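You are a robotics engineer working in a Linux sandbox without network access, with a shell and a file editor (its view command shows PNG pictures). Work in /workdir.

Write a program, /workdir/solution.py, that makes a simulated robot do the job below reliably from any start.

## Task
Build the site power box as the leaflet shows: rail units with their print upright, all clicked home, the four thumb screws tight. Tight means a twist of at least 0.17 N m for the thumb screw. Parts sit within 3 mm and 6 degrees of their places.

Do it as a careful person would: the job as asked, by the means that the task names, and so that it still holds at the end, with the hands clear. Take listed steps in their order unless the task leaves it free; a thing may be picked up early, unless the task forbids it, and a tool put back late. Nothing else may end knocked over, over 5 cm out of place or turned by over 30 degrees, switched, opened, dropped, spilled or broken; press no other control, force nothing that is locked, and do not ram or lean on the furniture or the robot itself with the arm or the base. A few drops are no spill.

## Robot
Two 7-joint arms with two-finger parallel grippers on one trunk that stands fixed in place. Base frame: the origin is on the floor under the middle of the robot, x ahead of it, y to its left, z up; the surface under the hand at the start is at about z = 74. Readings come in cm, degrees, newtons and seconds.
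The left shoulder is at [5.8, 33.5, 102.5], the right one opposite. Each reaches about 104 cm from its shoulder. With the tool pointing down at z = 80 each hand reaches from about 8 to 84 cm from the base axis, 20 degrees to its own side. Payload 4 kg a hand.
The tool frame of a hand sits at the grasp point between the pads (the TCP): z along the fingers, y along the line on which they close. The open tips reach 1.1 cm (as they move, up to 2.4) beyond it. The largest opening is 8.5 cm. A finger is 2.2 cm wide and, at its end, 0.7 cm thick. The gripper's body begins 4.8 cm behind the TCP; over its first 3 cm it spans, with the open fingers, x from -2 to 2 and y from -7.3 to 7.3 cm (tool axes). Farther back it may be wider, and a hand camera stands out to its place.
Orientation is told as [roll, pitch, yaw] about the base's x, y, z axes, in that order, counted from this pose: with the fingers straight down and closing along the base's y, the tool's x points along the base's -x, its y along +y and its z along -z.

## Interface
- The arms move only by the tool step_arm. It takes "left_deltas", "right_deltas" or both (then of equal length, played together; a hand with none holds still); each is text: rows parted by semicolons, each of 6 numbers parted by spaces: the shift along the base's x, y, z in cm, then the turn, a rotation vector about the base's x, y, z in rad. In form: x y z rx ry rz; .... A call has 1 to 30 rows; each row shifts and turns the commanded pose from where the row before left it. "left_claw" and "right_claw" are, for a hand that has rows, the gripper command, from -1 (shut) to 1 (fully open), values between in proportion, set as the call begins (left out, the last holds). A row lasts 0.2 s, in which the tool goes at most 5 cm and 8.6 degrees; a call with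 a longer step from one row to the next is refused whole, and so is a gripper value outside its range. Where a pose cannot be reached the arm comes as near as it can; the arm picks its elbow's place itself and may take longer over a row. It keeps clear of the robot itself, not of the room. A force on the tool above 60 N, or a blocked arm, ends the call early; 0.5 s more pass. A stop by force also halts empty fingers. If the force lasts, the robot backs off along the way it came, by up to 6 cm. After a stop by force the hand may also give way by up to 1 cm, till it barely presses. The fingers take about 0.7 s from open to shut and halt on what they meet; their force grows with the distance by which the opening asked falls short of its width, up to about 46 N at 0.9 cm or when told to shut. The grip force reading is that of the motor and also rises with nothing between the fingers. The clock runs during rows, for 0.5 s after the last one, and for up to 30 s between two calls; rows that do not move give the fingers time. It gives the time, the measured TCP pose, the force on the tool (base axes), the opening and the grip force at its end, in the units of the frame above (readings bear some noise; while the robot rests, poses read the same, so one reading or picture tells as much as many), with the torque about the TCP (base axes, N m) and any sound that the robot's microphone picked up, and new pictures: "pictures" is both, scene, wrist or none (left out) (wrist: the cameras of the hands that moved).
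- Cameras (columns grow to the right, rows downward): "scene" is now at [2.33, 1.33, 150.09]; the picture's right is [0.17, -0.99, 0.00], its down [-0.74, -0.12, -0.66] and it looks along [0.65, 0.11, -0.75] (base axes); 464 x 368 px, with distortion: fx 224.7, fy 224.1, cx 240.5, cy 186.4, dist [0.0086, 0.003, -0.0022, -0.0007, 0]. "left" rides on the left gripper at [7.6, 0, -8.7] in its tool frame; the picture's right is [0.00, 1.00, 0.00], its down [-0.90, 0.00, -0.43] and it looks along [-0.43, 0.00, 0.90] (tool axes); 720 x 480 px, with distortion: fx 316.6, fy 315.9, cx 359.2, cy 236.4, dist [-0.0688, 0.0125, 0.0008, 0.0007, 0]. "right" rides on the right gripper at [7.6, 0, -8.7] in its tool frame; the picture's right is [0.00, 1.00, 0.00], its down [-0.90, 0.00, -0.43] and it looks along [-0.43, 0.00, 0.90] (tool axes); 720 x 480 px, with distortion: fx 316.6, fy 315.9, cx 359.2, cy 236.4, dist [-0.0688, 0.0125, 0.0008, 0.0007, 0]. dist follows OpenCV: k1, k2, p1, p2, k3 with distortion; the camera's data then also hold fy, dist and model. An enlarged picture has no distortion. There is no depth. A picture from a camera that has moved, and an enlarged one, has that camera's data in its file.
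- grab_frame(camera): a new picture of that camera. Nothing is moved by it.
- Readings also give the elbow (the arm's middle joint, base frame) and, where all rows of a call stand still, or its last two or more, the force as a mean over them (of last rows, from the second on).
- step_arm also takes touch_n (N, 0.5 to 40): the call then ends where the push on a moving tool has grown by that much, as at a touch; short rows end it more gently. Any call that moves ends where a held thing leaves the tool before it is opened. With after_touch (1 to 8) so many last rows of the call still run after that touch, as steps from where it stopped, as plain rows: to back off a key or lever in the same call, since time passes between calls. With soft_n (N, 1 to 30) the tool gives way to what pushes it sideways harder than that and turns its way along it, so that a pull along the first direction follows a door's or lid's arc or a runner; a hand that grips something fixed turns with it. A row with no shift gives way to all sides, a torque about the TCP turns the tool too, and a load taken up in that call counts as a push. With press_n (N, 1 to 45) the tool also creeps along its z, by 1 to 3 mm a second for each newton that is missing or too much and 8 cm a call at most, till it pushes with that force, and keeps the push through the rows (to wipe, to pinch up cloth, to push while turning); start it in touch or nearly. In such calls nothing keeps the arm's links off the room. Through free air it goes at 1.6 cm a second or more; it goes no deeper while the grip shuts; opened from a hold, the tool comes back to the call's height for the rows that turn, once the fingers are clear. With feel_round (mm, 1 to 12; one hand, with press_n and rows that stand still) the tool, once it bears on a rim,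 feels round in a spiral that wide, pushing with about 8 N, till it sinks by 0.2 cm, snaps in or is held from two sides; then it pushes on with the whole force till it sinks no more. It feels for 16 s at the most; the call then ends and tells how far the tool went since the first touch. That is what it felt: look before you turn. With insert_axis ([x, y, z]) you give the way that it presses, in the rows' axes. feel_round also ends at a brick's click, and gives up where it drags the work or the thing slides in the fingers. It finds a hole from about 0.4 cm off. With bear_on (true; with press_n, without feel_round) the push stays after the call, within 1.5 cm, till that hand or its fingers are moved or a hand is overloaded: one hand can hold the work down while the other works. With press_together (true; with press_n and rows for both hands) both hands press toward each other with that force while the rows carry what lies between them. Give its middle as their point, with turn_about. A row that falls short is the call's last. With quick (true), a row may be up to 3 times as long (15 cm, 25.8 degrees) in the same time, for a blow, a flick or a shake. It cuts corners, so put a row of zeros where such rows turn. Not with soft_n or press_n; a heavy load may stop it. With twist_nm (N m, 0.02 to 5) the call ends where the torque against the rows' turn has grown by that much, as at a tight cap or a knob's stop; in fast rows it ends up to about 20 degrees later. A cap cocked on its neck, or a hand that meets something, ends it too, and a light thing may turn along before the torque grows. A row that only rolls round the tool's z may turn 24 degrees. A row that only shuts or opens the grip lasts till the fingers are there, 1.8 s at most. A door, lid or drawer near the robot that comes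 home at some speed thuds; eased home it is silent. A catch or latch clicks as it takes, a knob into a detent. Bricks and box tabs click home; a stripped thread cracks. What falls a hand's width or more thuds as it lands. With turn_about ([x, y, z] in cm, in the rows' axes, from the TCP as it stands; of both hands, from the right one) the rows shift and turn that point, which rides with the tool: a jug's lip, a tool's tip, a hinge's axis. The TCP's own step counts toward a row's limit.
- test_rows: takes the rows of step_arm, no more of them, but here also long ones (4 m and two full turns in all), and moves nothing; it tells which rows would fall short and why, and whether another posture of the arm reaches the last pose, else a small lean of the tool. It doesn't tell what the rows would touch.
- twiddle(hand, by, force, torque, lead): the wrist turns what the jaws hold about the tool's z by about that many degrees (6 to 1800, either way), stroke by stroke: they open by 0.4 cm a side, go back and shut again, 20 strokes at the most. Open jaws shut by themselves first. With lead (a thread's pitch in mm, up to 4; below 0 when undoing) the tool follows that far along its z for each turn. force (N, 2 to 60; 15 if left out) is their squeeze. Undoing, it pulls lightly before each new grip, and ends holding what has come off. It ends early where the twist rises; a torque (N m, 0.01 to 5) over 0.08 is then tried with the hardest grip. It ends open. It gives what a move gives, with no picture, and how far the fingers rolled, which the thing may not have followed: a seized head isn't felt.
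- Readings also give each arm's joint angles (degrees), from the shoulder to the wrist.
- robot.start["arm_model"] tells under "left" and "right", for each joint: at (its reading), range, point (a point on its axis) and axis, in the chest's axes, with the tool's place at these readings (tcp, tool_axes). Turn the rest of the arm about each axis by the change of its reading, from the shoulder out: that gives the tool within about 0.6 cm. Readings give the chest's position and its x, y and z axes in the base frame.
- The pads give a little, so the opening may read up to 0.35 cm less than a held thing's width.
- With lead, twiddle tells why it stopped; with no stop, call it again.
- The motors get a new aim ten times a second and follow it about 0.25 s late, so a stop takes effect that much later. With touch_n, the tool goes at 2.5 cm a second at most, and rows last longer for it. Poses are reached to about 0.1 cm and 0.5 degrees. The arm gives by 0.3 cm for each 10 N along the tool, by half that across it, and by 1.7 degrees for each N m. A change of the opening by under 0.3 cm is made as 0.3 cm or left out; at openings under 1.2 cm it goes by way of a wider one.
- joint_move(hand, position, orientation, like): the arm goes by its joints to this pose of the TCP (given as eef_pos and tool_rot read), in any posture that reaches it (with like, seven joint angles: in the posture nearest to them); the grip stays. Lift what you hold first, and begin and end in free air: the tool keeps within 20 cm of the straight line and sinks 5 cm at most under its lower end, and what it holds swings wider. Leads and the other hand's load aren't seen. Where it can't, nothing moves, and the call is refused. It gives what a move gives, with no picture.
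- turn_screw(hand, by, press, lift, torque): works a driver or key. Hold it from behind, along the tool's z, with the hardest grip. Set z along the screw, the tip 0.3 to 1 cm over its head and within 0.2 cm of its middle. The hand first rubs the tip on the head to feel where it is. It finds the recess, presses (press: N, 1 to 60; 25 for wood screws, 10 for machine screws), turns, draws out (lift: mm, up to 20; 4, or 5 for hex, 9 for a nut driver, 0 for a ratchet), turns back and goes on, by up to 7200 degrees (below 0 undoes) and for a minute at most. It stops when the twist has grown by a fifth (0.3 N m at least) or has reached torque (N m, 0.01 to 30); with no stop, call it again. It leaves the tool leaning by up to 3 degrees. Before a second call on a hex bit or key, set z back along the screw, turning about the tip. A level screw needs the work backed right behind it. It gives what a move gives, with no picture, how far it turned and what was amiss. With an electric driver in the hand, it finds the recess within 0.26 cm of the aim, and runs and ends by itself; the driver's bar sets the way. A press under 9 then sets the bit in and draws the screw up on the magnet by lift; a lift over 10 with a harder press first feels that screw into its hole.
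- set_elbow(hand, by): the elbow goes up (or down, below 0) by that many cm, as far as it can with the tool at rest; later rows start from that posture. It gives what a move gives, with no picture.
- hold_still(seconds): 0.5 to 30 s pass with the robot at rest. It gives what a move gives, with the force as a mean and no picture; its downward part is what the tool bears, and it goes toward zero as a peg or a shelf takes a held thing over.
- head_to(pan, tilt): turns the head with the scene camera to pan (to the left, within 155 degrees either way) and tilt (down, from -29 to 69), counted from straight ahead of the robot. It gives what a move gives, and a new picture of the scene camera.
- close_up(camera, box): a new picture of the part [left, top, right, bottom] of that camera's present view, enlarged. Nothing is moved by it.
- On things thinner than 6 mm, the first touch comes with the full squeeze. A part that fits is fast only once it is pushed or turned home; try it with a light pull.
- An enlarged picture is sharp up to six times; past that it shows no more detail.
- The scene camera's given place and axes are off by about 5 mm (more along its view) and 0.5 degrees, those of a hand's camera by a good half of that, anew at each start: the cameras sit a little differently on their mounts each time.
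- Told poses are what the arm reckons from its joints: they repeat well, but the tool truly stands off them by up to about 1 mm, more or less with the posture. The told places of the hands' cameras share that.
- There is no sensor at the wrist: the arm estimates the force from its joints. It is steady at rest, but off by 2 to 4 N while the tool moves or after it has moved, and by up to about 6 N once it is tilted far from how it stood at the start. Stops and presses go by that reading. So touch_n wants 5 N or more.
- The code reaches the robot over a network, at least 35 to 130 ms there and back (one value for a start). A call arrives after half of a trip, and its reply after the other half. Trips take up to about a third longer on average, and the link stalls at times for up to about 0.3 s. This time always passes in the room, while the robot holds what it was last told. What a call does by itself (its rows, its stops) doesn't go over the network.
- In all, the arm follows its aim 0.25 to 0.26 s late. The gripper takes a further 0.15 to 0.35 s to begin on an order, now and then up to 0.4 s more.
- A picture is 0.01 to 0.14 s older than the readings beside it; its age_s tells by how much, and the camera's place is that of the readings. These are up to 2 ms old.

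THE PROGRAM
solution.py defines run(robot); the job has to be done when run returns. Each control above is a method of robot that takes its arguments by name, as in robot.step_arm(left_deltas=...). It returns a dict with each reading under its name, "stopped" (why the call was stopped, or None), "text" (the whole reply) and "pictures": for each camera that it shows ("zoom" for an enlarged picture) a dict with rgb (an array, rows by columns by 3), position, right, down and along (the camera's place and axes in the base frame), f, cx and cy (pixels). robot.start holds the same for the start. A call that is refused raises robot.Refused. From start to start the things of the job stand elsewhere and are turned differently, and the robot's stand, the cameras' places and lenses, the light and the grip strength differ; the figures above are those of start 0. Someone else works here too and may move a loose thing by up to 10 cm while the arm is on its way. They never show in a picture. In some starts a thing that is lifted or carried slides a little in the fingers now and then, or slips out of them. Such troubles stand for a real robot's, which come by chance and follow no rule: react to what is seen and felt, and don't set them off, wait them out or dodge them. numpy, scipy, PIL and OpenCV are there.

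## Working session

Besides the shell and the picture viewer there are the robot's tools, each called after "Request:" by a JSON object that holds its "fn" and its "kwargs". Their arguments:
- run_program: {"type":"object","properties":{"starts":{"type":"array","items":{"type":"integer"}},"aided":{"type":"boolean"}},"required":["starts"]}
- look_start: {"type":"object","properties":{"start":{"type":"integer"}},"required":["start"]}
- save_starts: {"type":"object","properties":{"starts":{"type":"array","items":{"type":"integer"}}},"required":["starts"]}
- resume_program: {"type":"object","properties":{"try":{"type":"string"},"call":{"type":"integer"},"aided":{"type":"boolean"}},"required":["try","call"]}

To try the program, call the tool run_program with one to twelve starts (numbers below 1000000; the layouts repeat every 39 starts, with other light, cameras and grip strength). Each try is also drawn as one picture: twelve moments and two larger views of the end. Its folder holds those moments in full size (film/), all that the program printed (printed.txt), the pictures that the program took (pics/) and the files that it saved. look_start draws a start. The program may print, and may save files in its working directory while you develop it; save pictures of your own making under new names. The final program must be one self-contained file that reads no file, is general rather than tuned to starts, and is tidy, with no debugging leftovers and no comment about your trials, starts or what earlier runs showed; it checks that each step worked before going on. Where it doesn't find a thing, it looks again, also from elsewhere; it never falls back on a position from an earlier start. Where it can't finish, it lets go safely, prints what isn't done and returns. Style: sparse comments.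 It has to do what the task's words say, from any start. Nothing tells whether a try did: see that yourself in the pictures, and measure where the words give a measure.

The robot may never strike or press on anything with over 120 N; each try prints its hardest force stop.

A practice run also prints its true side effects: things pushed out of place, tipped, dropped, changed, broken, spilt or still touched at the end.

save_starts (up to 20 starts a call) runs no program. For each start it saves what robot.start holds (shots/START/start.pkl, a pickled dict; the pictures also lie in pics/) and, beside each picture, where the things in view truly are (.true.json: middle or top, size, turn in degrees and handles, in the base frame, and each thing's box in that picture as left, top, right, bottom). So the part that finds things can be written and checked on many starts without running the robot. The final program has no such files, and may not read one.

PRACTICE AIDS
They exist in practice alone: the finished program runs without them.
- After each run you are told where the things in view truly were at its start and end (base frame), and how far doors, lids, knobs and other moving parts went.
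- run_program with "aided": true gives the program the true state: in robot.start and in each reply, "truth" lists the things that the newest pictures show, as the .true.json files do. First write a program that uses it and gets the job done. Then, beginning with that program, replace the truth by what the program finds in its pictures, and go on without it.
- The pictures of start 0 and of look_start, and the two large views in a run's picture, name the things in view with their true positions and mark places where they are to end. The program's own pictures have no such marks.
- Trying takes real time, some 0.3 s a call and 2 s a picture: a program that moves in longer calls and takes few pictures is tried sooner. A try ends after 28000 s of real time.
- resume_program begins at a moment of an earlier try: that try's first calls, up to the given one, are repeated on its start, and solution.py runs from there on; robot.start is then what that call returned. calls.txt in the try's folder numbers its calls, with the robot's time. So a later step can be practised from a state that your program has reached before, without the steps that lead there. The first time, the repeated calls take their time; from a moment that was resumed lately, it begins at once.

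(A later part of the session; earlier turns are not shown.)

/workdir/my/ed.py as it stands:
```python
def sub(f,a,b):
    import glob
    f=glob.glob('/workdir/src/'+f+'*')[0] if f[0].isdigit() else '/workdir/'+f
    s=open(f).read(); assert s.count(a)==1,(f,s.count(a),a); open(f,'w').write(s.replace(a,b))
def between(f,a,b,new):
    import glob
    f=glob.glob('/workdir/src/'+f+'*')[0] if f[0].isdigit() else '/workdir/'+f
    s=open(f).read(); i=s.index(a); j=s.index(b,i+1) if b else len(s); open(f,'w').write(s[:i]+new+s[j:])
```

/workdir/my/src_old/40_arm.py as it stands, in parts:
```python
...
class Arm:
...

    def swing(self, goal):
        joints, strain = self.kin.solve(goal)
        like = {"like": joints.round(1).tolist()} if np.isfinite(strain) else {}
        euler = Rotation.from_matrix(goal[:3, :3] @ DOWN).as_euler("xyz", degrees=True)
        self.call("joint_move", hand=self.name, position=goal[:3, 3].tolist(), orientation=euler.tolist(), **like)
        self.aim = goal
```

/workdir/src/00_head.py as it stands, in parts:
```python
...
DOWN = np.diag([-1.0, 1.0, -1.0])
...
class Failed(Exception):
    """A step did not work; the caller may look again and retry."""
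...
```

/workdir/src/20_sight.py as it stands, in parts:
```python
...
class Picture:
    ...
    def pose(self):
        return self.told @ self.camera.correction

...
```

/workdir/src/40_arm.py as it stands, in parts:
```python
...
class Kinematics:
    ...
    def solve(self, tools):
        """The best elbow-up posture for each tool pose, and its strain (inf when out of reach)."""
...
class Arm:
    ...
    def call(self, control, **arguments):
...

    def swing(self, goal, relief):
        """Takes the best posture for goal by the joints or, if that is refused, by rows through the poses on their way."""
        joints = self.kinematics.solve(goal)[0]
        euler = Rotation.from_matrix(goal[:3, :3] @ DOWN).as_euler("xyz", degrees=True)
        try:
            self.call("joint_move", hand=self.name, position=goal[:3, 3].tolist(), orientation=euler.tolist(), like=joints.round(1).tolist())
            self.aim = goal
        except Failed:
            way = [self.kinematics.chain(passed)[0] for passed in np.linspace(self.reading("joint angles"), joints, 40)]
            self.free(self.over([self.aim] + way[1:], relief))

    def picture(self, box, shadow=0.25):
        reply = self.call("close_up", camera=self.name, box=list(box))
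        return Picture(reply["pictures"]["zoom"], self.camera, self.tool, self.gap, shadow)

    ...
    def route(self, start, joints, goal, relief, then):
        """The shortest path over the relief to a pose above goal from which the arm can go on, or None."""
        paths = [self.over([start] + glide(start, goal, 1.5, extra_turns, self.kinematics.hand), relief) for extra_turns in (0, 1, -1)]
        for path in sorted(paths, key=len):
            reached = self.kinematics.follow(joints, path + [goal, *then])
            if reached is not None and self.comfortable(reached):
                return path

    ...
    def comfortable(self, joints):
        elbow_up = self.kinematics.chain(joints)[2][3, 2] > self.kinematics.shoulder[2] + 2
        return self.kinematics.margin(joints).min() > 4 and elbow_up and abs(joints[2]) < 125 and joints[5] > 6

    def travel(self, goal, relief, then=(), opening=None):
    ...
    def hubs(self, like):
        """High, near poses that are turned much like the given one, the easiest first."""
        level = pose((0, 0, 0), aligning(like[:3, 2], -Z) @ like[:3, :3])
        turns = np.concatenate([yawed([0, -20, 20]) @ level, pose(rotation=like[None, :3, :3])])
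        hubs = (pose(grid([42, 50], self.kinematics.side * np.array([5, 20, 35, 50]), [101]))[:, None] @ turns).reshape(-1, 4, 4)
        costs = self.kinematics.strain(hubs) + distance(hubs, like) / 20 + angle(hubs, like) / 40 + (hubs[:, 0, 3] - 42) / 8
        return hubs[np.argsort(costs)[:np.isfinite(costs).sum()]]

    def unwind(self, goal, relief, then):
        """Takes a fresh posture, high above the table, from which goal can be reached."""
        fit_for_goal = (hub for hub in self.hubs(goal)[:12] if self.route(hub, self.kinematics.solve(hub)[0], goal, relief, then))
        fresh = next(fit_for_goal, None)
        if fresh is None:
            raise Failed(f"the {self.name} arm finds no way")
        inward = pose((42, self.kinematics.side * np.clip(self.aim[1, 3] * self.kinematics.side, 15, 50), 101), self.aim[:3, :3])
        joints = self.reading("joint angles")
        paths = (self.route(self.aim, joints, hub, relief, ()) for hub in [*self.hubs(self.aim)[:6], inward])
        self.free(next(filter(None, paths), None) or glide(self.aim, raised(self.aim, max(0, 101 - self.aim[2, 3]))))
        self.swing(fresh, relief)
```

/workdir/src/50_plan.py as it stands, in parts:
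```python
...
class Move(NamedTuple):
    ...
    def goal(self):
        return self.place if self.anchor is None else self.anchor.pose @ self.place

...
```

```bash
cd /workdir; cut -c1-250 runs/022_start41/log.txt | head -60; cat src/15_parts.py
```

```text
NOTE [ -69.5   27.8  -66.    94.8 -154.   -75.1  120.3]
  joints [ -69.5   27.8  -66.    94.8 -154.   -75.1  120.3] like [37.9, 21.9, 0.0, 85.8, 0.0, 72.3, 53.1] [ 42.  -5. 101.] [  0.   0. -89.]
#202 464s step_ Rdeltas=29 | [ 42.05  -5.05 101.  ] t0 F[ 2. -0.  1.] g4.47  
NOTE [   2.1   69.3 -115.1   84.2 -110.7 -115.4  175.5]
#203 466s step_ Rdeltas=1 | [ 42.07  -5.05 101.  ] t0 F[ 2. -0.  1.] g4.47  
  joints [   2.    69.3 -115.1   84.3 -110.6 -115.3  175.4] like [37.9, 21.9, 0.0, 85.8, 0.0, 72.3, 53.1] [ 42.  -5. 101.] [  0.   0. -89.]
#204 470s step_ Rdeltas=24 | [ 45.55  31.64 109.05] t62 F[ 1. -1.  0.] g4.47  
Traceback (most recent call last):
  File "solution.py", line 2211, in guarded
    try: f()
         ~^^
  File "solution.py", line 2226, in f
    arm.travel(pose((60, -3, 90), turn("z", -89) @ DOWN), job.scene.relief())
    ~~~~~~~~~~^^^^^^^^^^^^^^^^^^^^^^^^^^^^^^^^^^^^^^^^^^^^^^^^^^^^^^^^^^^^^^^
  File "solution.py", line 1468, in travel
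    raise Failed(f"the {self.name} arm finds no way")
<run_path>.Failed: the right arm finds no way

# ---------------------------------------------------------------- the parts

BOTH = (-1, 1)
FLOOR, RIM = 0.6, 5.4
RIBS = -11.7 + np.r_[0, 4, 8 + 2.2 * np.arange(8)]
RAIL_Y, POCKET_Y, BUSBAR_Y = 4.2, -5.4, -0.7
POCKETS = (-7.6, 0, 7.6)
SCREW_HEAD, SCREW_TRAVEL, SCREW_TURN = 2.2, 0.6, 2160
BOSSES = [(13.3 * a, 8.0 * b) for a, b in ((-1, -1), (1, 1), (1, -1), (-1, 1))]


def case_solids():
    wall = (FLOOR, RIM)
    solids = [block("black", 14.5, (8.83 * k, 9.2 * k), wall) for k in BOTH]
    solids += [block("black", (-14.5, -14.13), (1.4 * k, 9.2 * k), wall) for k in BOTH]
    solids += [block("black", (14.13, 14.5), 9.2, wall), block("black", (-14.5, -14.13), 1.4, (FLOOR, 2.0))]
    solids += [block("floor", 14.5, 9.2, (0, FLOOR)), block("steel", 11.7, (RAIL_Y - 1.72, RAIL_Y + 1.72), (FLOOR, 1.1))]
    solids += [drum("black", [(FLOOR, 0.8), (RIM, 0.8)], x, y, 16) for x, y in BOSSES]
    solids += [block("black", (x - 0.15, x + 0.15), (RAIL_Y - 2.4, RAIL_Y + 2.4), (FLOOR, 1.65), top=0.08) for x in RIBS]
    for x, k in itertools.product(POCKETS, BOTH):
        solids += [block("black", (x + 2.05 * k, x + 2.35 * k), (POCKET_Y - 2.05, POCKET_Y + 2.05), (FLOOR, 1.58), top=0.08),
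                   block("black", (x - 2.35, x + 2.35), (POCKET_Y + 1.75 * k, POCKET_Y + 2.05 * k), (FLOOR, 1.58), top=0.08)]
    for k in BOTH:
        solids.append(block("black", (7.62 * k, 7.88 * k), (BUSBAR_Y - 0.8, BUSBAR_Y + 0.8), (FLOOR, 1.97)))
        solids += [block("black", (6.4 * k, 7.7 * k), (BUSBAR_Y + 0.55 * j, BUSBAR_Y + 0.8 * j), (FLOOR, 1.97)) for j in BOTH]
    return solids


def cover_solids():
    through = (0.49, 0.91)
    solids = [slab("yellow", 14.5, 9.2, [(0.5, 0.7), (0.9, 0.7)]), block(None, 11.65, (RAIL_Y - 2.37, RAIL_Y + 2.37), through)]
    solids += [drum(None, [(z, 2.31) for z in through], x, POCKET_Y) for x in POCKETS]
    solids += [disc("black", 0.37, 0.9, x, y) for x, y in BOSSES]
    solids.append(block("black", 4.9, (-1.77, -0.43), (3.1, 4.3), top=0.12, bottom=0.12))
    for k in BOTH:
        solids += [block("black", (4.0 * k, 4.9 * k), (-1.7, -0.5), (0.9, 3.3)), block("black", 10, (8.5 * k, 8.78 * k), (0, 0.5)),
                   block("yellow", (12.26 * k, 12.56 * k), (RAIL_Y - 1.5, RAIL_Y + 1.5), (0.9, 1.4))]
        solids += [block("yellow", (7.5 * k, 10 * k), (RAIL_Y + 2.77 * j, RAIL_Y + 3.07 * j), (0.9, 1.4)) for j in BOTH]
    return solids


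def unit_solids(colour, half, lever=None, dot=None):
    solids = [block(colour, half, 4, (0.55, 4.4)), block(colour, half, 2.25, (4.4, 6), top=0.15)]
    solids += [block(colour, half, (1.8 * k, 4 * k), (0, 0.55), bottom=0.17) for k in BOTH]
    if lever:
        return solids + [block(lever, half - 0.3, (-1.17, -0.32), (6, 6.8), top=0.1)]
    return solids + [drum(dot, [(6, 0.38), (6.08, 0.33)], y=-0.8, sides=12)]


def outlet_solids(colour):
    return [drum(colour, [(4.6, 2.18), (7.55, 2.18), (7.8, 1.98)], sides=32),
            slab(colour, 2.7, 2.7, [(4.05, 0.17), (4.13, 0.25), (4.52, 0.25), (4.6, 0.17)]),
            block("slate", 2, 1.7, (0, 4.05), bottom=0.2), disc("black", 0.36, 7.8, y=-0.86),
            *[disc("black", 0.26, 7.8, 0.77 * k, 0.47) for k in BOTH]]


def gland_solids():
    solids = [block("white", 0.25, 1.34, (0, 3.4))]
    for k in BOTH:
        outward = pose((0, 0, 1.7), turn("y", 90 * k))
        solids += [block("white", (0.25 * k, 0.6 * k), 1.9, (0, 3.4)), moved(disc("black", 0.6, 1.7), outward),
                   moved(drum("white", [(0.6, 1.3), (1.4, 1.3), (1.7, 1.0)], sides=6), outward)]
    return solids


def busbar_solids():
    return [block("copper", 7.2, 0.34, (1.8, 2.7)), block("black", 7.5, 0.5, (0, 1.8))]


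def screw_solids():
    return [drum("steel", [(2.4, 0.95), (2.55, 1.1), (3.65, 1.1), (3.8, 0.95)]),
            drum("steel", [(1.4, 0.66), (2.4, 0.66)], sides=16), drum("steel", [(0, 0.25), (1.4, 0.25)], sides=12)]


def leaflet_solids():
    sheet = np.array([(x, y, z) for x in span(21) for y, z in ((0, 0), (14, 26.6), (14.3, 26.6), (0.3, 0))])
    return [("paper", sheet), block("floor", 21, (0.3, 19), (0, 0.2))]


def strip_solids():
    return [block("wood", 8.45, 1.4, (0, 1.6))]


class Hold(NamedTuple):
    """Two opposite faces, across the y axis of a frame in the part, and the leans about y from which to take them."""
    width: float
    x: float
    z: tuple
    frame: np.ndarray = np.eye(4)
    leans: tuple = (0, 45)
    cost: float = 0.0


class Kind:
    """A sort of thing: its shape, how it may lie, the turns that leave its outline alike or all of it the same, and its holds."""

    def __init__(self, name, solids, lying=(), alike=(0,), same=(0,), holds=(), spare=(), colour=None, plainness=1.0):
        self.name, self.solids, self.lying, self.holds, self.spare, self.plainness = name, solids, lying, holds, spare, plainness
        self.alike, self.same = yawed(alike), yawed(same)
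        self.colour = MATERIALS.index(colour or solids[0][0])
        self.marks = [MATERIALS.index(solids[-1][0])]

    @cached_property
    def shape(self):
        return Shape(self.solids)

    @cached_property
    def rests(self):
        """Poses on the table, upright first, with the middle over the origin."""
        return np.array([self.lowered(pose(rotation=turn(*way))) for way in [("x", 0), *self.lying]])

    def lowered(self, at):
        """A pose turned alike, with the middle over the origin and the lowest corner on the table."""
        x, y, _ = at[:3, :3] @ self.shape.centre
        return pose((-x, -y, TABLE_Z - (self.shape.corners @ at[2, :3]).min()), at[:3, :3])

    def at_rest(self, at):
        return angle(self.settled(at), at) < 7 and abs(apply(self.settled(at), self.shape.centre) - apply(at, self.shape.centre))[2] < 0.45

    def settled(self, at):
        """The nearest pose in which it rests on the table."""
        rests = (self.rests[:, None] @ self.alike[:2]).reshape(-1, 4, 4)
        rest = rests[np.argmax(rests[:, 2, :3] @ at[2, :3])]
        relative = at[:3, :3] @ rest[:3, :3].T
        degrees = np.degrees(np.arctan2(relative[1, 0] - relative[0, 1], relative[0, 0] + relative[1, 1]))
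        return pose(apply(at, self.shape.centre) * (1, 1, 0), turn("z", degrees)) @ rest


def rail_unit(name, colour, half, **mark):
    ends = [pose((0, 0, 2.2), turn("x", 90 * k)) for k in BOTH]
    holds = [Hold(4.5, half, (4.4, 5.85), leans=(0, 90)), Hold(8.0, half, (1.5, 4.4), leans=(30, 135), cost=3.5),
             *[Hold(4.4, half, (2.35, 3.85), end, (45, 135), 1.0) for end in ends]]
    spare = [*[Hold(4.4, half, (2.35, 3.85), end, (0, 30), 1.0) for end in ends], *[Hold(2 * half, 2, (1.5, 4), end @ yawed(90)) for end in ends],
             Hold(2 * half, 2.25, (3.5, 6), yawed(90), cost=1.0), Hold(2 * half, 4, (-3, -0.55), pose(rotation=DOWN) @ yawed(90))]
    return Kind(name, unit_solids(colour, half, **mark), [("y", 90)], (0, 180), holds=holds, spare=spare)


def outlet(name, colour):
    holds, spare = [Hold(4.36, 0.4, (4.6, 7.55), yawed(d), (0, 30 if d % 90 else 90)) for d in range(0, 180, 30)], []
    for width, half, frame in ((3.4, 2, yawed(0)), (4, 1.7, yawed(90))):
        holds.append(Hold(width, half, (1.2, 4.0), frame, (75, 135), 0.5))
        spare += [Hold(width, half, (-2.5, 0), frame @ pose(rotation=DOWN), (0, 30)), Hold(5.4, 2.4, (4.05, 4.6), frame, (45, 135), 2.0)]
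    return Kind(name, outlet_solids(colour), [("y", 80), ("x", 76)], (0, 180, 90, 270), holds=holds, spare=spare)


CASE = Kind("case", case_solids(), colour="floor")
LEAFLET = Kind("leaflet", leaflet_solids(), plainness=0.6)
STRIP = Kind("screw holder", strip_solids(), alike=(0, 180), same=(0, 180))
GLAND = Kind("cable gland", gland_solids(), alike=(0, 180), same=(0, 180),
             holds=[Hold(3.4, 0.8, (0.9, 2.5), yawed(90))],
             spare=[Hold(3.4, 0.8, (0.9, 2.5), yawed(90), (60, 135)), Hold(3.8, 0.6, (0.2, 3.2), leans=(0, 135), cost=1.0)])
BUSBAR = Kind("busbar", busbar_solids(), [("x", 90)], (0, 180), (0, 180),
              [Hold(1.0, 7, (0.2, 1.8)), Hold(0.68, 7, (1.8, 2.7), cost=1.0)], plainness=0.75)
MAIN = rail_unit("main switch", "red", 1.8, lever="black")
TRIP = rail_unit("earth leakage trip", "grey", 1.8, lever="blue")
SURGE = rail_unit("surge arrester", "orange", 0.9, dot="green")
LAMP = rail_unit("supply lamp", "black", 0.9, dot="red")
BREAKER = rail_unit("circuit breaker", "white", 0.9, lever="black")
NEUTRAL = rail_unit("neutral block", "blue", 0.9, dot="brass")
EARTH = rail_unit("earth block", "green", 0.9, dot="brass")
RAIL_UNITS = [MAIN, TRIP, SURGE, LAMP, BREAKER, BREAKER, BREAKER, NEUTRAL, EARTH]
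YELLOW_OUTLET, BLUE_OUTLET = outlet("yellow outlet", "yellow"), outlet("blue outlet", "blue")
OUTLETS = [YELLOW_OUTLET, BLUE_OUTLET, BLUE_OUTLET]
COVER = Kind("cover", cover_solids(), holds=[Hold(1.34, 3.5, (3.2, 4.2), pose((0, -1.1, 0)))])
SCREW = Kind("thumb screw", screw_solids(), [("y", 90), ("y", 180)], same=range(0, 360, 30),
             holds=[Hold(SCREW_HEAD, 0.35, (2.5, 3.7), yawed(d), (0, 30 if d else 135)) for d in range(0, 180, 30)], plainness=0.8)
WINDOW = Kind("window", [block("glass", 12.2, 2.7, (0, 2.4))], alike=(0, 180), same=(0, 180), holds=[Hold(5.4, 11, (0.2, 2.4))],
              plainness=0.8)

# The leaflet's order, with each part's place in the case.
STEPS = [(GLAND, (-14.315, 0, 2.0)), (BUSBAR, (0, BUSBAR_Y, FLOOR)),
         *[(kind, (x, RAIL_Y, FLOOR)) for kind, x in zip(RAIL_UNITS, (RIBS[1:] + RIBS[:-1]) / 2)],
         *[(kind, (x, POCKET_Y, FLOOR)) for kind, x in zip(OUTLETS, POCKETS)],
         (COVER, (0, 0, RIM - 0.5)), *[(SCREW, (x, y, RIM - 1.0)) for x, y in BOSSES], (WINDOW, (0, RAIL_Y, RIM + 0.4))]


class Thing:
    """One thing. It is astray when it does not simply rest on the table, and lost when it has no pose."""

    def __init__(self, kind, at=None):
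        self.kind, self.pose, self.seated, self.oriented = kind, at, [], len(kind.alike) <= len(kind.same)
        self.former = self.last = None
        self.astray, self.trust, self.handled, self.shunned = False, 1, 0, []

    def put(self, at):
        self.pose = at if self.astray else self.kind.settled(at)

    def copy(self, at):
        twin = copy.copy(self)
        twin.pose = at
        return twin

    @property
    def parts(self):
        return [(self.kind.shape, self.pose)] + [(kind.shape, self.pose @ seat) for kind, seat in self.seated]

    @property
    def centre(self):
        return apply(self.pose, self.kind.shape.centre)

    @property
    def footprint(self):
        return cv2.convexHull(np.float32(apply(self.pose, self.kind.shape.corners)[:, :2]))

    def overlaps(self, other):
        a, b = self.footprint, other.footprint + np.float32([0.013, 0.007])
        return cv2.intersectConvexConvex(a, b)[0] > 0.25 * min(cv2.contourArea(a), cv2.contourArea(b))


def fingertip(gap):
    """How far the tips reach beyond the tool's origin."""
    return np.sqrt(5.75 ** 2 - (gap / 2 - 0.57) ** 2) - 3.3


def hand_boxes(shut, opening):
    """The room that the gripper takes between two gaps, in its tool frame: fingertips, links and body."""
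    tip, root, inner, outer = fingertip(shut), fingertip(opening), shut / 2, opening / 2
    tips = [box for k in BOTH for box in ((1.1, (k * inner, k * (outer + 0.7)), (root - 3.75, tip)),
                                          (0.75, (k * outer, k * (outer + 1.3)), (root - 3.9, tip - 0.65)))]
    links = [(1.6, (k * (inner + 0.2), k * (outer + 3.3)), (root - 6, tip - 3.8)) for k in BOTH] + [(2, 6.1 + 0.16 * opening, (-9.5, -4.8))]
    body = [(3.8, 3.8, (-20, -10)), ((-5.4, -3), 1.6, (-12, -8.2)), ((3.5, 9.8), 1.6, (-12, -8.2)),
            ((3.5, 8), 4.7, (-17, -14)), (4.8, 4.8, (-36, -20))]
    return tips, links, body


def box_points(boxes, step):
    """Points over the faces of boxes."""
    found = []
    for box in boxes:
        points = grid(*[spaced(*span(side), step) for side in box])
        found.append(points[((points == points.min(0)) | (points == points.max(0))).any(1)])
    return np.vstack(found)


@lru_cache(64)
def finger_shape(gap):
    tips, links, _ = hand_boxes(gap, gap)
    return Shape([block("black", *[np.add(span(side), (-0.1, 0.1)) for side in box]) for box in tips + links])
```

```bash
cd /workdir
cat > /tmp/e.py <<'E'
from ed import *
between('40','    def swing(self, goal, relief):','    def picture(','''    def swing(self, goal):
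        joints = self.kinematics.solve(goal)[0]
        euler = Rotation.from_matrix(goal[:3, :3] @ DOWN).as_euler("xyz", degrees=True)
        self.call("joint_move", hand=self.name, position=goal[:3, 3].tolist(), orientation=euler.tolist(), like=joints.round(1).tolist())
        self.aim = goal

''')
sub('40','''abs(joints[2]) < 125 and joints[5] > 6
''','''abs(joints[2]) < 125 and (joints[5] > 6 or self.held is not None)
''')
between('40','        fit_for_goal = (hub','        inward = pose(','''        fit_for_goal = (hub for hub in self.hubs(goal)[:12] if self.route(hub, self.kinematics.solve(hub)[0], goal, relief, then))
        fresh = list(itertools.islice(fit_for_goal, 3))
        if not fresh:
            raise Failed(f"the {self.name} arm finds no way")
''')
sub('40','''        self.swing(fresh, relief)
''','''        for hub in fresh:
            with suppress(Failed):
                return self.swing(hub)
''')
E
PYTHONPATH=/workdir/my python /tmp/e.py; tail -22 src/40_arm.py; cat src/30_scene.py
```

```text
    def hubs(self, like):
        """High, near poses that are turned much like the given one, the easiest first."""
        level = pose((0, 0, 0), aligning(like[:3, 2], -Z) @ like[:3, :3])
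        turns = np.concatenate([yawed([0, -20, 20]) @ level, pose(rotation=like[None, :3, :3])])
        hubs = (pose(grid([42, 50], self.kinematics.side * np.array([5, 20, 35, 50]), [101]))[:, None] @ turns).reshape(-1, 4, 4)
        costs = self.kinematics.strain(hubs) + distance(hubs, like) / 20 + angle(hubs, like) / 40 + (hubs[:, 0, 3] - 42) / 8
        return hubs[np.argsort(costs)[:np.isfinite(costs).sum()]]

    def unwind(self, goal, relief, then):
        """Takes a fresh posture, high above the table, from which goal can be reached."""
        fit_for_goal = (hub for hub in self.hubs(goal)[:12] if self.route(hub, self.kinematics.solve(hub)[0], goal, relief, then))
        fresh = list(itertools.islice(fit_for_goal, 3))
        if not fresh:
            raise Failed(f"the {self.name} arm finds no way")
        inward = pose((42, self.kinematics.side * np.clip(self.aim[1, 3] * self.kinematics.side, 15, 50), 101), self.aim[:3, :3])
        joints = self.reading("joint angles")
        paths = (self.route(self.aim, joints, hub, relief, ()) for hub in [*self.hubs(self.aim)[:6], inward])
        self.free(next(filter(None, paths), None) or glide(self.aim, raised(self.aim, max(0, 101 - self.aim[2, 3]))))
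        for hub in fresh:
            with suppress(Failed):
                return self.swing(hub)


# ---------------------------------------------------------------- the table and what is on it

LARGE = [[CASE], [COVER], [STRIP]]
SMALL = [OUTLETS + RAIL_UNITS, [BUSBAR, GLAND], [WINDOW], [SCREW]]
SURE, CONVINCING, BELIED = 0.72, 0.55, 0.4
UNSEEN = Shape([block("black", 3, 3, (0, 0.3))])


def table_middle(shot):
    """Finds the teal table top in the head camera's picture."""
    xs, ys = np.arange(0, 141.0), np.arange(-110, 111.0)
    points = apply(inv(camera_pose(shot)), grid(xs, ys, [TABLE_Z]))
    lens = np.array([[shot["f"], 0, shot["cx"]], [0, shot["fy"], shot["cy"]], [0, 0, 1.0]])
    pixels = cv2.projectPoints(points, np.zeros(3), np.zeros(3), lens, np.array(shot["dist"], float))[0]
    light = np.log(cv2.remap(np.asarray(shot["rgb"]), np.float32(pixels.reshape(len(xs), len(ys), 2)), None, cv2.INTER_LINEAR) + 5.0)
    hue = light[..., 1:] - light[..., :1]
    sample = hue[35:95, 60:170].reshape(-1, 2)
    sample = sample[(sample[:, 0] > 0.12) & (sample[:, 0] > sample[:, 1] - 0.15)]
    teal = np.exp(-(np.linalg.norm(hue - np.median(sample[sample[:, 1] > np.median(sample[:, 1])], 0), axis=-1) / 0.15) ** 4)
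    cover = cv2.boxFilter(teal, -1, tuple(int(v) for v in 2 * TABLE_HALF[::-1]), borderType=cv2.BORDER_CONSTANT)
    i, j = np.unravel_index(cover.argmax(), cover.shape)
    return np.array([xs[i], ys[j]]) - 0.5


class Scene:
    """What is believed about the things on the table."""

    def __init__(self, table):
        self.table, self.case, self.blocked = table, Thing(CASE), []
        self.things = [self.case, Thing(LEAFLET), Thing(STRIP)] + [Thing(kind) for kind, _ in STEPS]

    @property
    def known(self):
        return [t for t in self.things if t.pose is not None]

    @property
    def lost(self):
        return [t for t in self.things if t.pose is None]

    def parts(self, *but):
        return [part for t in self.known if t not in but for part in t.parts]

    def relief(self, *but):
        doubtful = [part for t in self.lost if t.former is not None for part in t.copy(t.former).parts]
        return Relief(self.table, self.parts(*but) + doubtful + self.blocked)

    def block(self, place):
        """Keeps away from a place at which something unseen was felt."""
        self.blocked.append((UNSEEN, pose(np.r_[place[:2, 3], TABLE_Z])))

    def align(self, pictures):
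        """Corrects the table's middle by where the pictures show its edges."""
        offsets = spaced(-6, 6, 0.2)
        for axis in (0, 1):
            rim = grid(*[(-half, half) if k == axis else spaced(6 - half, half - 6, 2) for k, half in enumerate(TABLE_HALF)], [0])
            along, scores = np.eye(3)[axis], 0
            points = np.r_[self.table, TABLE_Z] + rim + offsets[:, None, None] * along
            for picture in pictures:
                for reach in (-0.6, -0.2, 0.2, 0.6):
                    bare = likeness(picture.sample(picture.project(points + reach * np.sign(rim) * along)), 0)
                    scores -= np.sign(reach) * np.sum(bare * picture.shows(points, 15), 1)
            self.table[axis] += offsets[scores.argmax()]

    def find_leaflet(self, pictures):
        """The leaflet stands on the far half of the table and faces the robot."""
        places = np.r_[self.table, TABLE_Z] + grid(spaced(0, 25, 0.7), spaced(-40, 40, 1.0), [0])
        poses, evidence = pose(places, turn("z", -90)), Evidence(LEAFLET, pictures, self.parts(), self.table)
        leaflet = next(t for t in self.things if t.kind is LEAFLET)
        leaflet.pose = poses[np.concatenate([evidence.scores(part, 1500) for part in np.array_split(poses, 10)]).argmax()]
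        fit(leaflet, pictures, self.parts(leaflet), blurs=(1.0, *ROUGH))
        leaflet.merit = judge(leaflet, pictures, self.parts(leaflet))

    def guesses(self, kind, count, pictures, single):
        """Fitted poses of a kind among what the pictures leave unexplained, as (merit, thing)."""
        known, chosen, results = self.parts(), [], []
        seated, looks = self.case.seated * (kind is CASE), kind
        if seated:
            solids = kind.solids + [moved(solid, seat) for part, seat in seated for solid in part.solids]
            looks = Kind(kind.name, solids, colour="yellow" if COVER in dict(seated) else "floor")
        searches = [Search(looks, picture, known, self.table) for picture in pictures]
        spots = [(amount * (1 - 0.4 * np.abs(2 * np.divide(cell, s.own.shape) - 1).max() ** 4), k, cell)
                 for k, s in enumerate(searches) for amount, cell in s.spots(count + 3)]
        for _, k, cell in sorted(spots, reverse=True):
            place = searches[k].places[cell]
            if len(chosen) < 2 * count + 3 and sum(np.linalg.norm(place - other) < 0.7 * kind.shape.radius for other in chosen) < 2:
                chosen.append(place)
                for score, at in searches[k].best(cell):
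                    guess = Thing(kind, at)
                    guess.seated = seated
                    if score > 0 and np.all(np.abs(guess.centre[:2] - self.table) < TABLE_HALF - 1):
                        fit(guess, [pictures[k]], known)
                        shares = [exposure(guess, p, known) if p is pictures[k] or not single else 0 for p in pictures]
                        views = [p for p, share in zip(pictures, shares) if share > 0.3]
                        if views:
                            fit(guess, views, known, blurs=FINE)
                            likely = min(1, 0.4 + max(shares)) * (0.7 if guess.pose[2, 2] < -0.9 else 1)
                            results.append((judge(guess, views, known) * likely, guess))
        return results

    def search(self, pictures, groups=(*LARGE, *SMALL), single=False, levels=(SURE, CONVINCING, CONVINCING)):
        """Looks for lost things on the table, large ones first, and takes the most convincing guesses first."""
        for group, least in itertools.product(groups, levels):
            wanted = [t.kind for t in self.lost if t.kind in group]
            guesses = [g for kind in dict.fromkeys(wanted) for g in self.guesses(kind, wanted.count(kind), pictures, single)]
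            for merit, guess in sorted(guesses, key=lambda g: -g[0]):
                thing = next((t for t in self.lost if t.kind is guess.kind), None)
                if thing and merit > least * guess.kind.plainness and not any(guess.overlaps(t) for t in self.known):
                    thing.astray, thing.trust, thing.merit = False, 1, merit
                    self.accept(thing, guess.pose, pictures)

    def trace(self, thing, pictures, around):
        """Where near a place the pictures hint at a lost thing."""
        known = self.parts()
        amount, spot = next(Evidence(thing.kind, pictures, known, self.table).spots(around, Relief(self.table, known), 1))
        return spot if amount > 0.7 and thing.kind.shape.radius < 10 else around

    def hunt(self, thing, pictures, around):
        """Looks near a place for a lost thing in any pose, also on top of others."""
        kind, known = thing.kind, self.parts()
        relief, evidence = Relief(self.table, known), Evidence(kind, pictures, known, self.table)
        spots = list(evidence.spots(around, relief, 3))
        found = [candidate for amount, spot in spots if amount >= 0.6 * spots[0][0] for candidate in evidence.poses(spot, relief)]
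        starts = [at for _, at in sorted(found, key=lambda candidate: -candidate[0])[:12]]
        if self.case.pose is not None:
            starts += [raised(self.case.pose @ pose(place), 0.4) for wanted, place in STEPS[len(self.case.seated):][:1] if wanted is kind]
        guesses = [Thing(kind, at) for at in starts]
        for guess in guesses:
            fit(guess, pictures, known, ANYHOW)
        guesses += [guess.copy(guess.pose @ pose(2 * kind.shape.centre * Z, turn("x", 180))) for guess in guesses if kind in (GLAND, WINDOW)]
        poses, merits = np.array([guess.pose for guess in guesses]), np.array([judge(guess, pictures, known) for guess in guesses])
        scores = evidence.scores(poses, 1000)
        merits *= (scores > 0.02) & (apply(poses, kind.shape.corners)[..., 2].min(1) > TABLE_Z - 0.5)
        best = np.argmax(merits + 0.5 * scores / max(scores.max(), 0.1) + 0.02 * poses[:, 2, 2])
        thing.merit, thing.score = merits[best], scores[best]
        if merits[best] > CONVINCING * kind.plainness:
            thing.astray, thing.trust = not kind.at_rest(poses[best]), 1
            self.accept(thing, poses[best], pictures)

    def recheck(self, pictures):
        """Takes back lost things that are still where they were; they are less readily doubted again."""
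        for thing in self.lost:
            trial, others = thing.copy(thing.former), self.parts()
            if thing.former is not None and (views := [p for p in pictures if exposure(trial, p, others) > 0.4]):
                thing.merit = self.refit(trial, views, others)
                if thing.merit > CONVINCING * thing.kind.plainness:
                    thing.trust += 1
                    self.accept(thing, trial.pose, views)

    def confirm(self, picture, focus, carried=()):
        """Refits the things near a point that the picture shows; those that it belies are lost."""
        for thing in self.known:
            if thing.kind is LEAFLET or np.linalg.norm(thing.centre - focus) > 13 + thing.kind.shape.radius:
                continue
            trial, others = thing.copy(thing.pose), self.parts(thing) + list(carried)
            share = exposure(thing, picture, others) * (2 if thing.kind.shape.radius > 10 else 1)
            if share > 0.35:
                thing.merit = self.refit(trial, [picture], others)
                if thing.merit * thing.trust < BELIED * thing.kind.plainness * min(1, share + 0.2):
                    self.lose(thing)
                elif share > 0.5 or thing is self.case:
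                    self.accept(thing, trial.pose, [picture], carried)
            elif share > 0.08 and thing is self.case:
                fit(trial, [picture], others, NUDGED * (0.3, 0.3, 1, 1, 1, 0.05), blurs=FINE)
                thing.put(trial.pose)

    @staticmethod
    def refit(thing, pictures, others):
        return refit(thing, pictures, others, *((ANYHOW / 5, ANYHOW / 2) if thing.astray else (NUDGED, NUDGED)))

    def accept(self, thing, at, pictures, carried=()):
        thing.put(at)
        thing.oriented |= orient(thing, [p for p in pictures if p.shows(thing.centre)], self.parts(thing) + list(carried))
        thing.put(thing.pose)

    def lose(self, thing, gone=False):
        """Gives up a thing's pose; unless it is known to be gone from there, that pose is checked again first."""
        thing.last, thing.former, thing.pose = thing.centre, None if gone else thing.pose, None
        thing.oriented = len(thing.kind.alike) <= len(thing.kind.same)

    def strangers(self, picture, carried=()):
        """Places on the table where the picture shows something unexplained."""
        search = Search(SCREW, picture, self.parts() + list(carried), self.table)
        inside = np.all(np.abs(search.places[..., :2] - self.table) < TABLE_HALF - 3, -1)
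        odd = cv2.erode(np.uint8(search.free & inside & (search.bare < 0.02)), np.ones((6, 6)), borderValue=0)
        count, _, stats, middles = cv2.connectedComponentsWithStats(odd)
        return [search.places[int(row), int(column)] for (column, row), size in zip(middles[1:], stats[1:, 4]) if size > 25]
```

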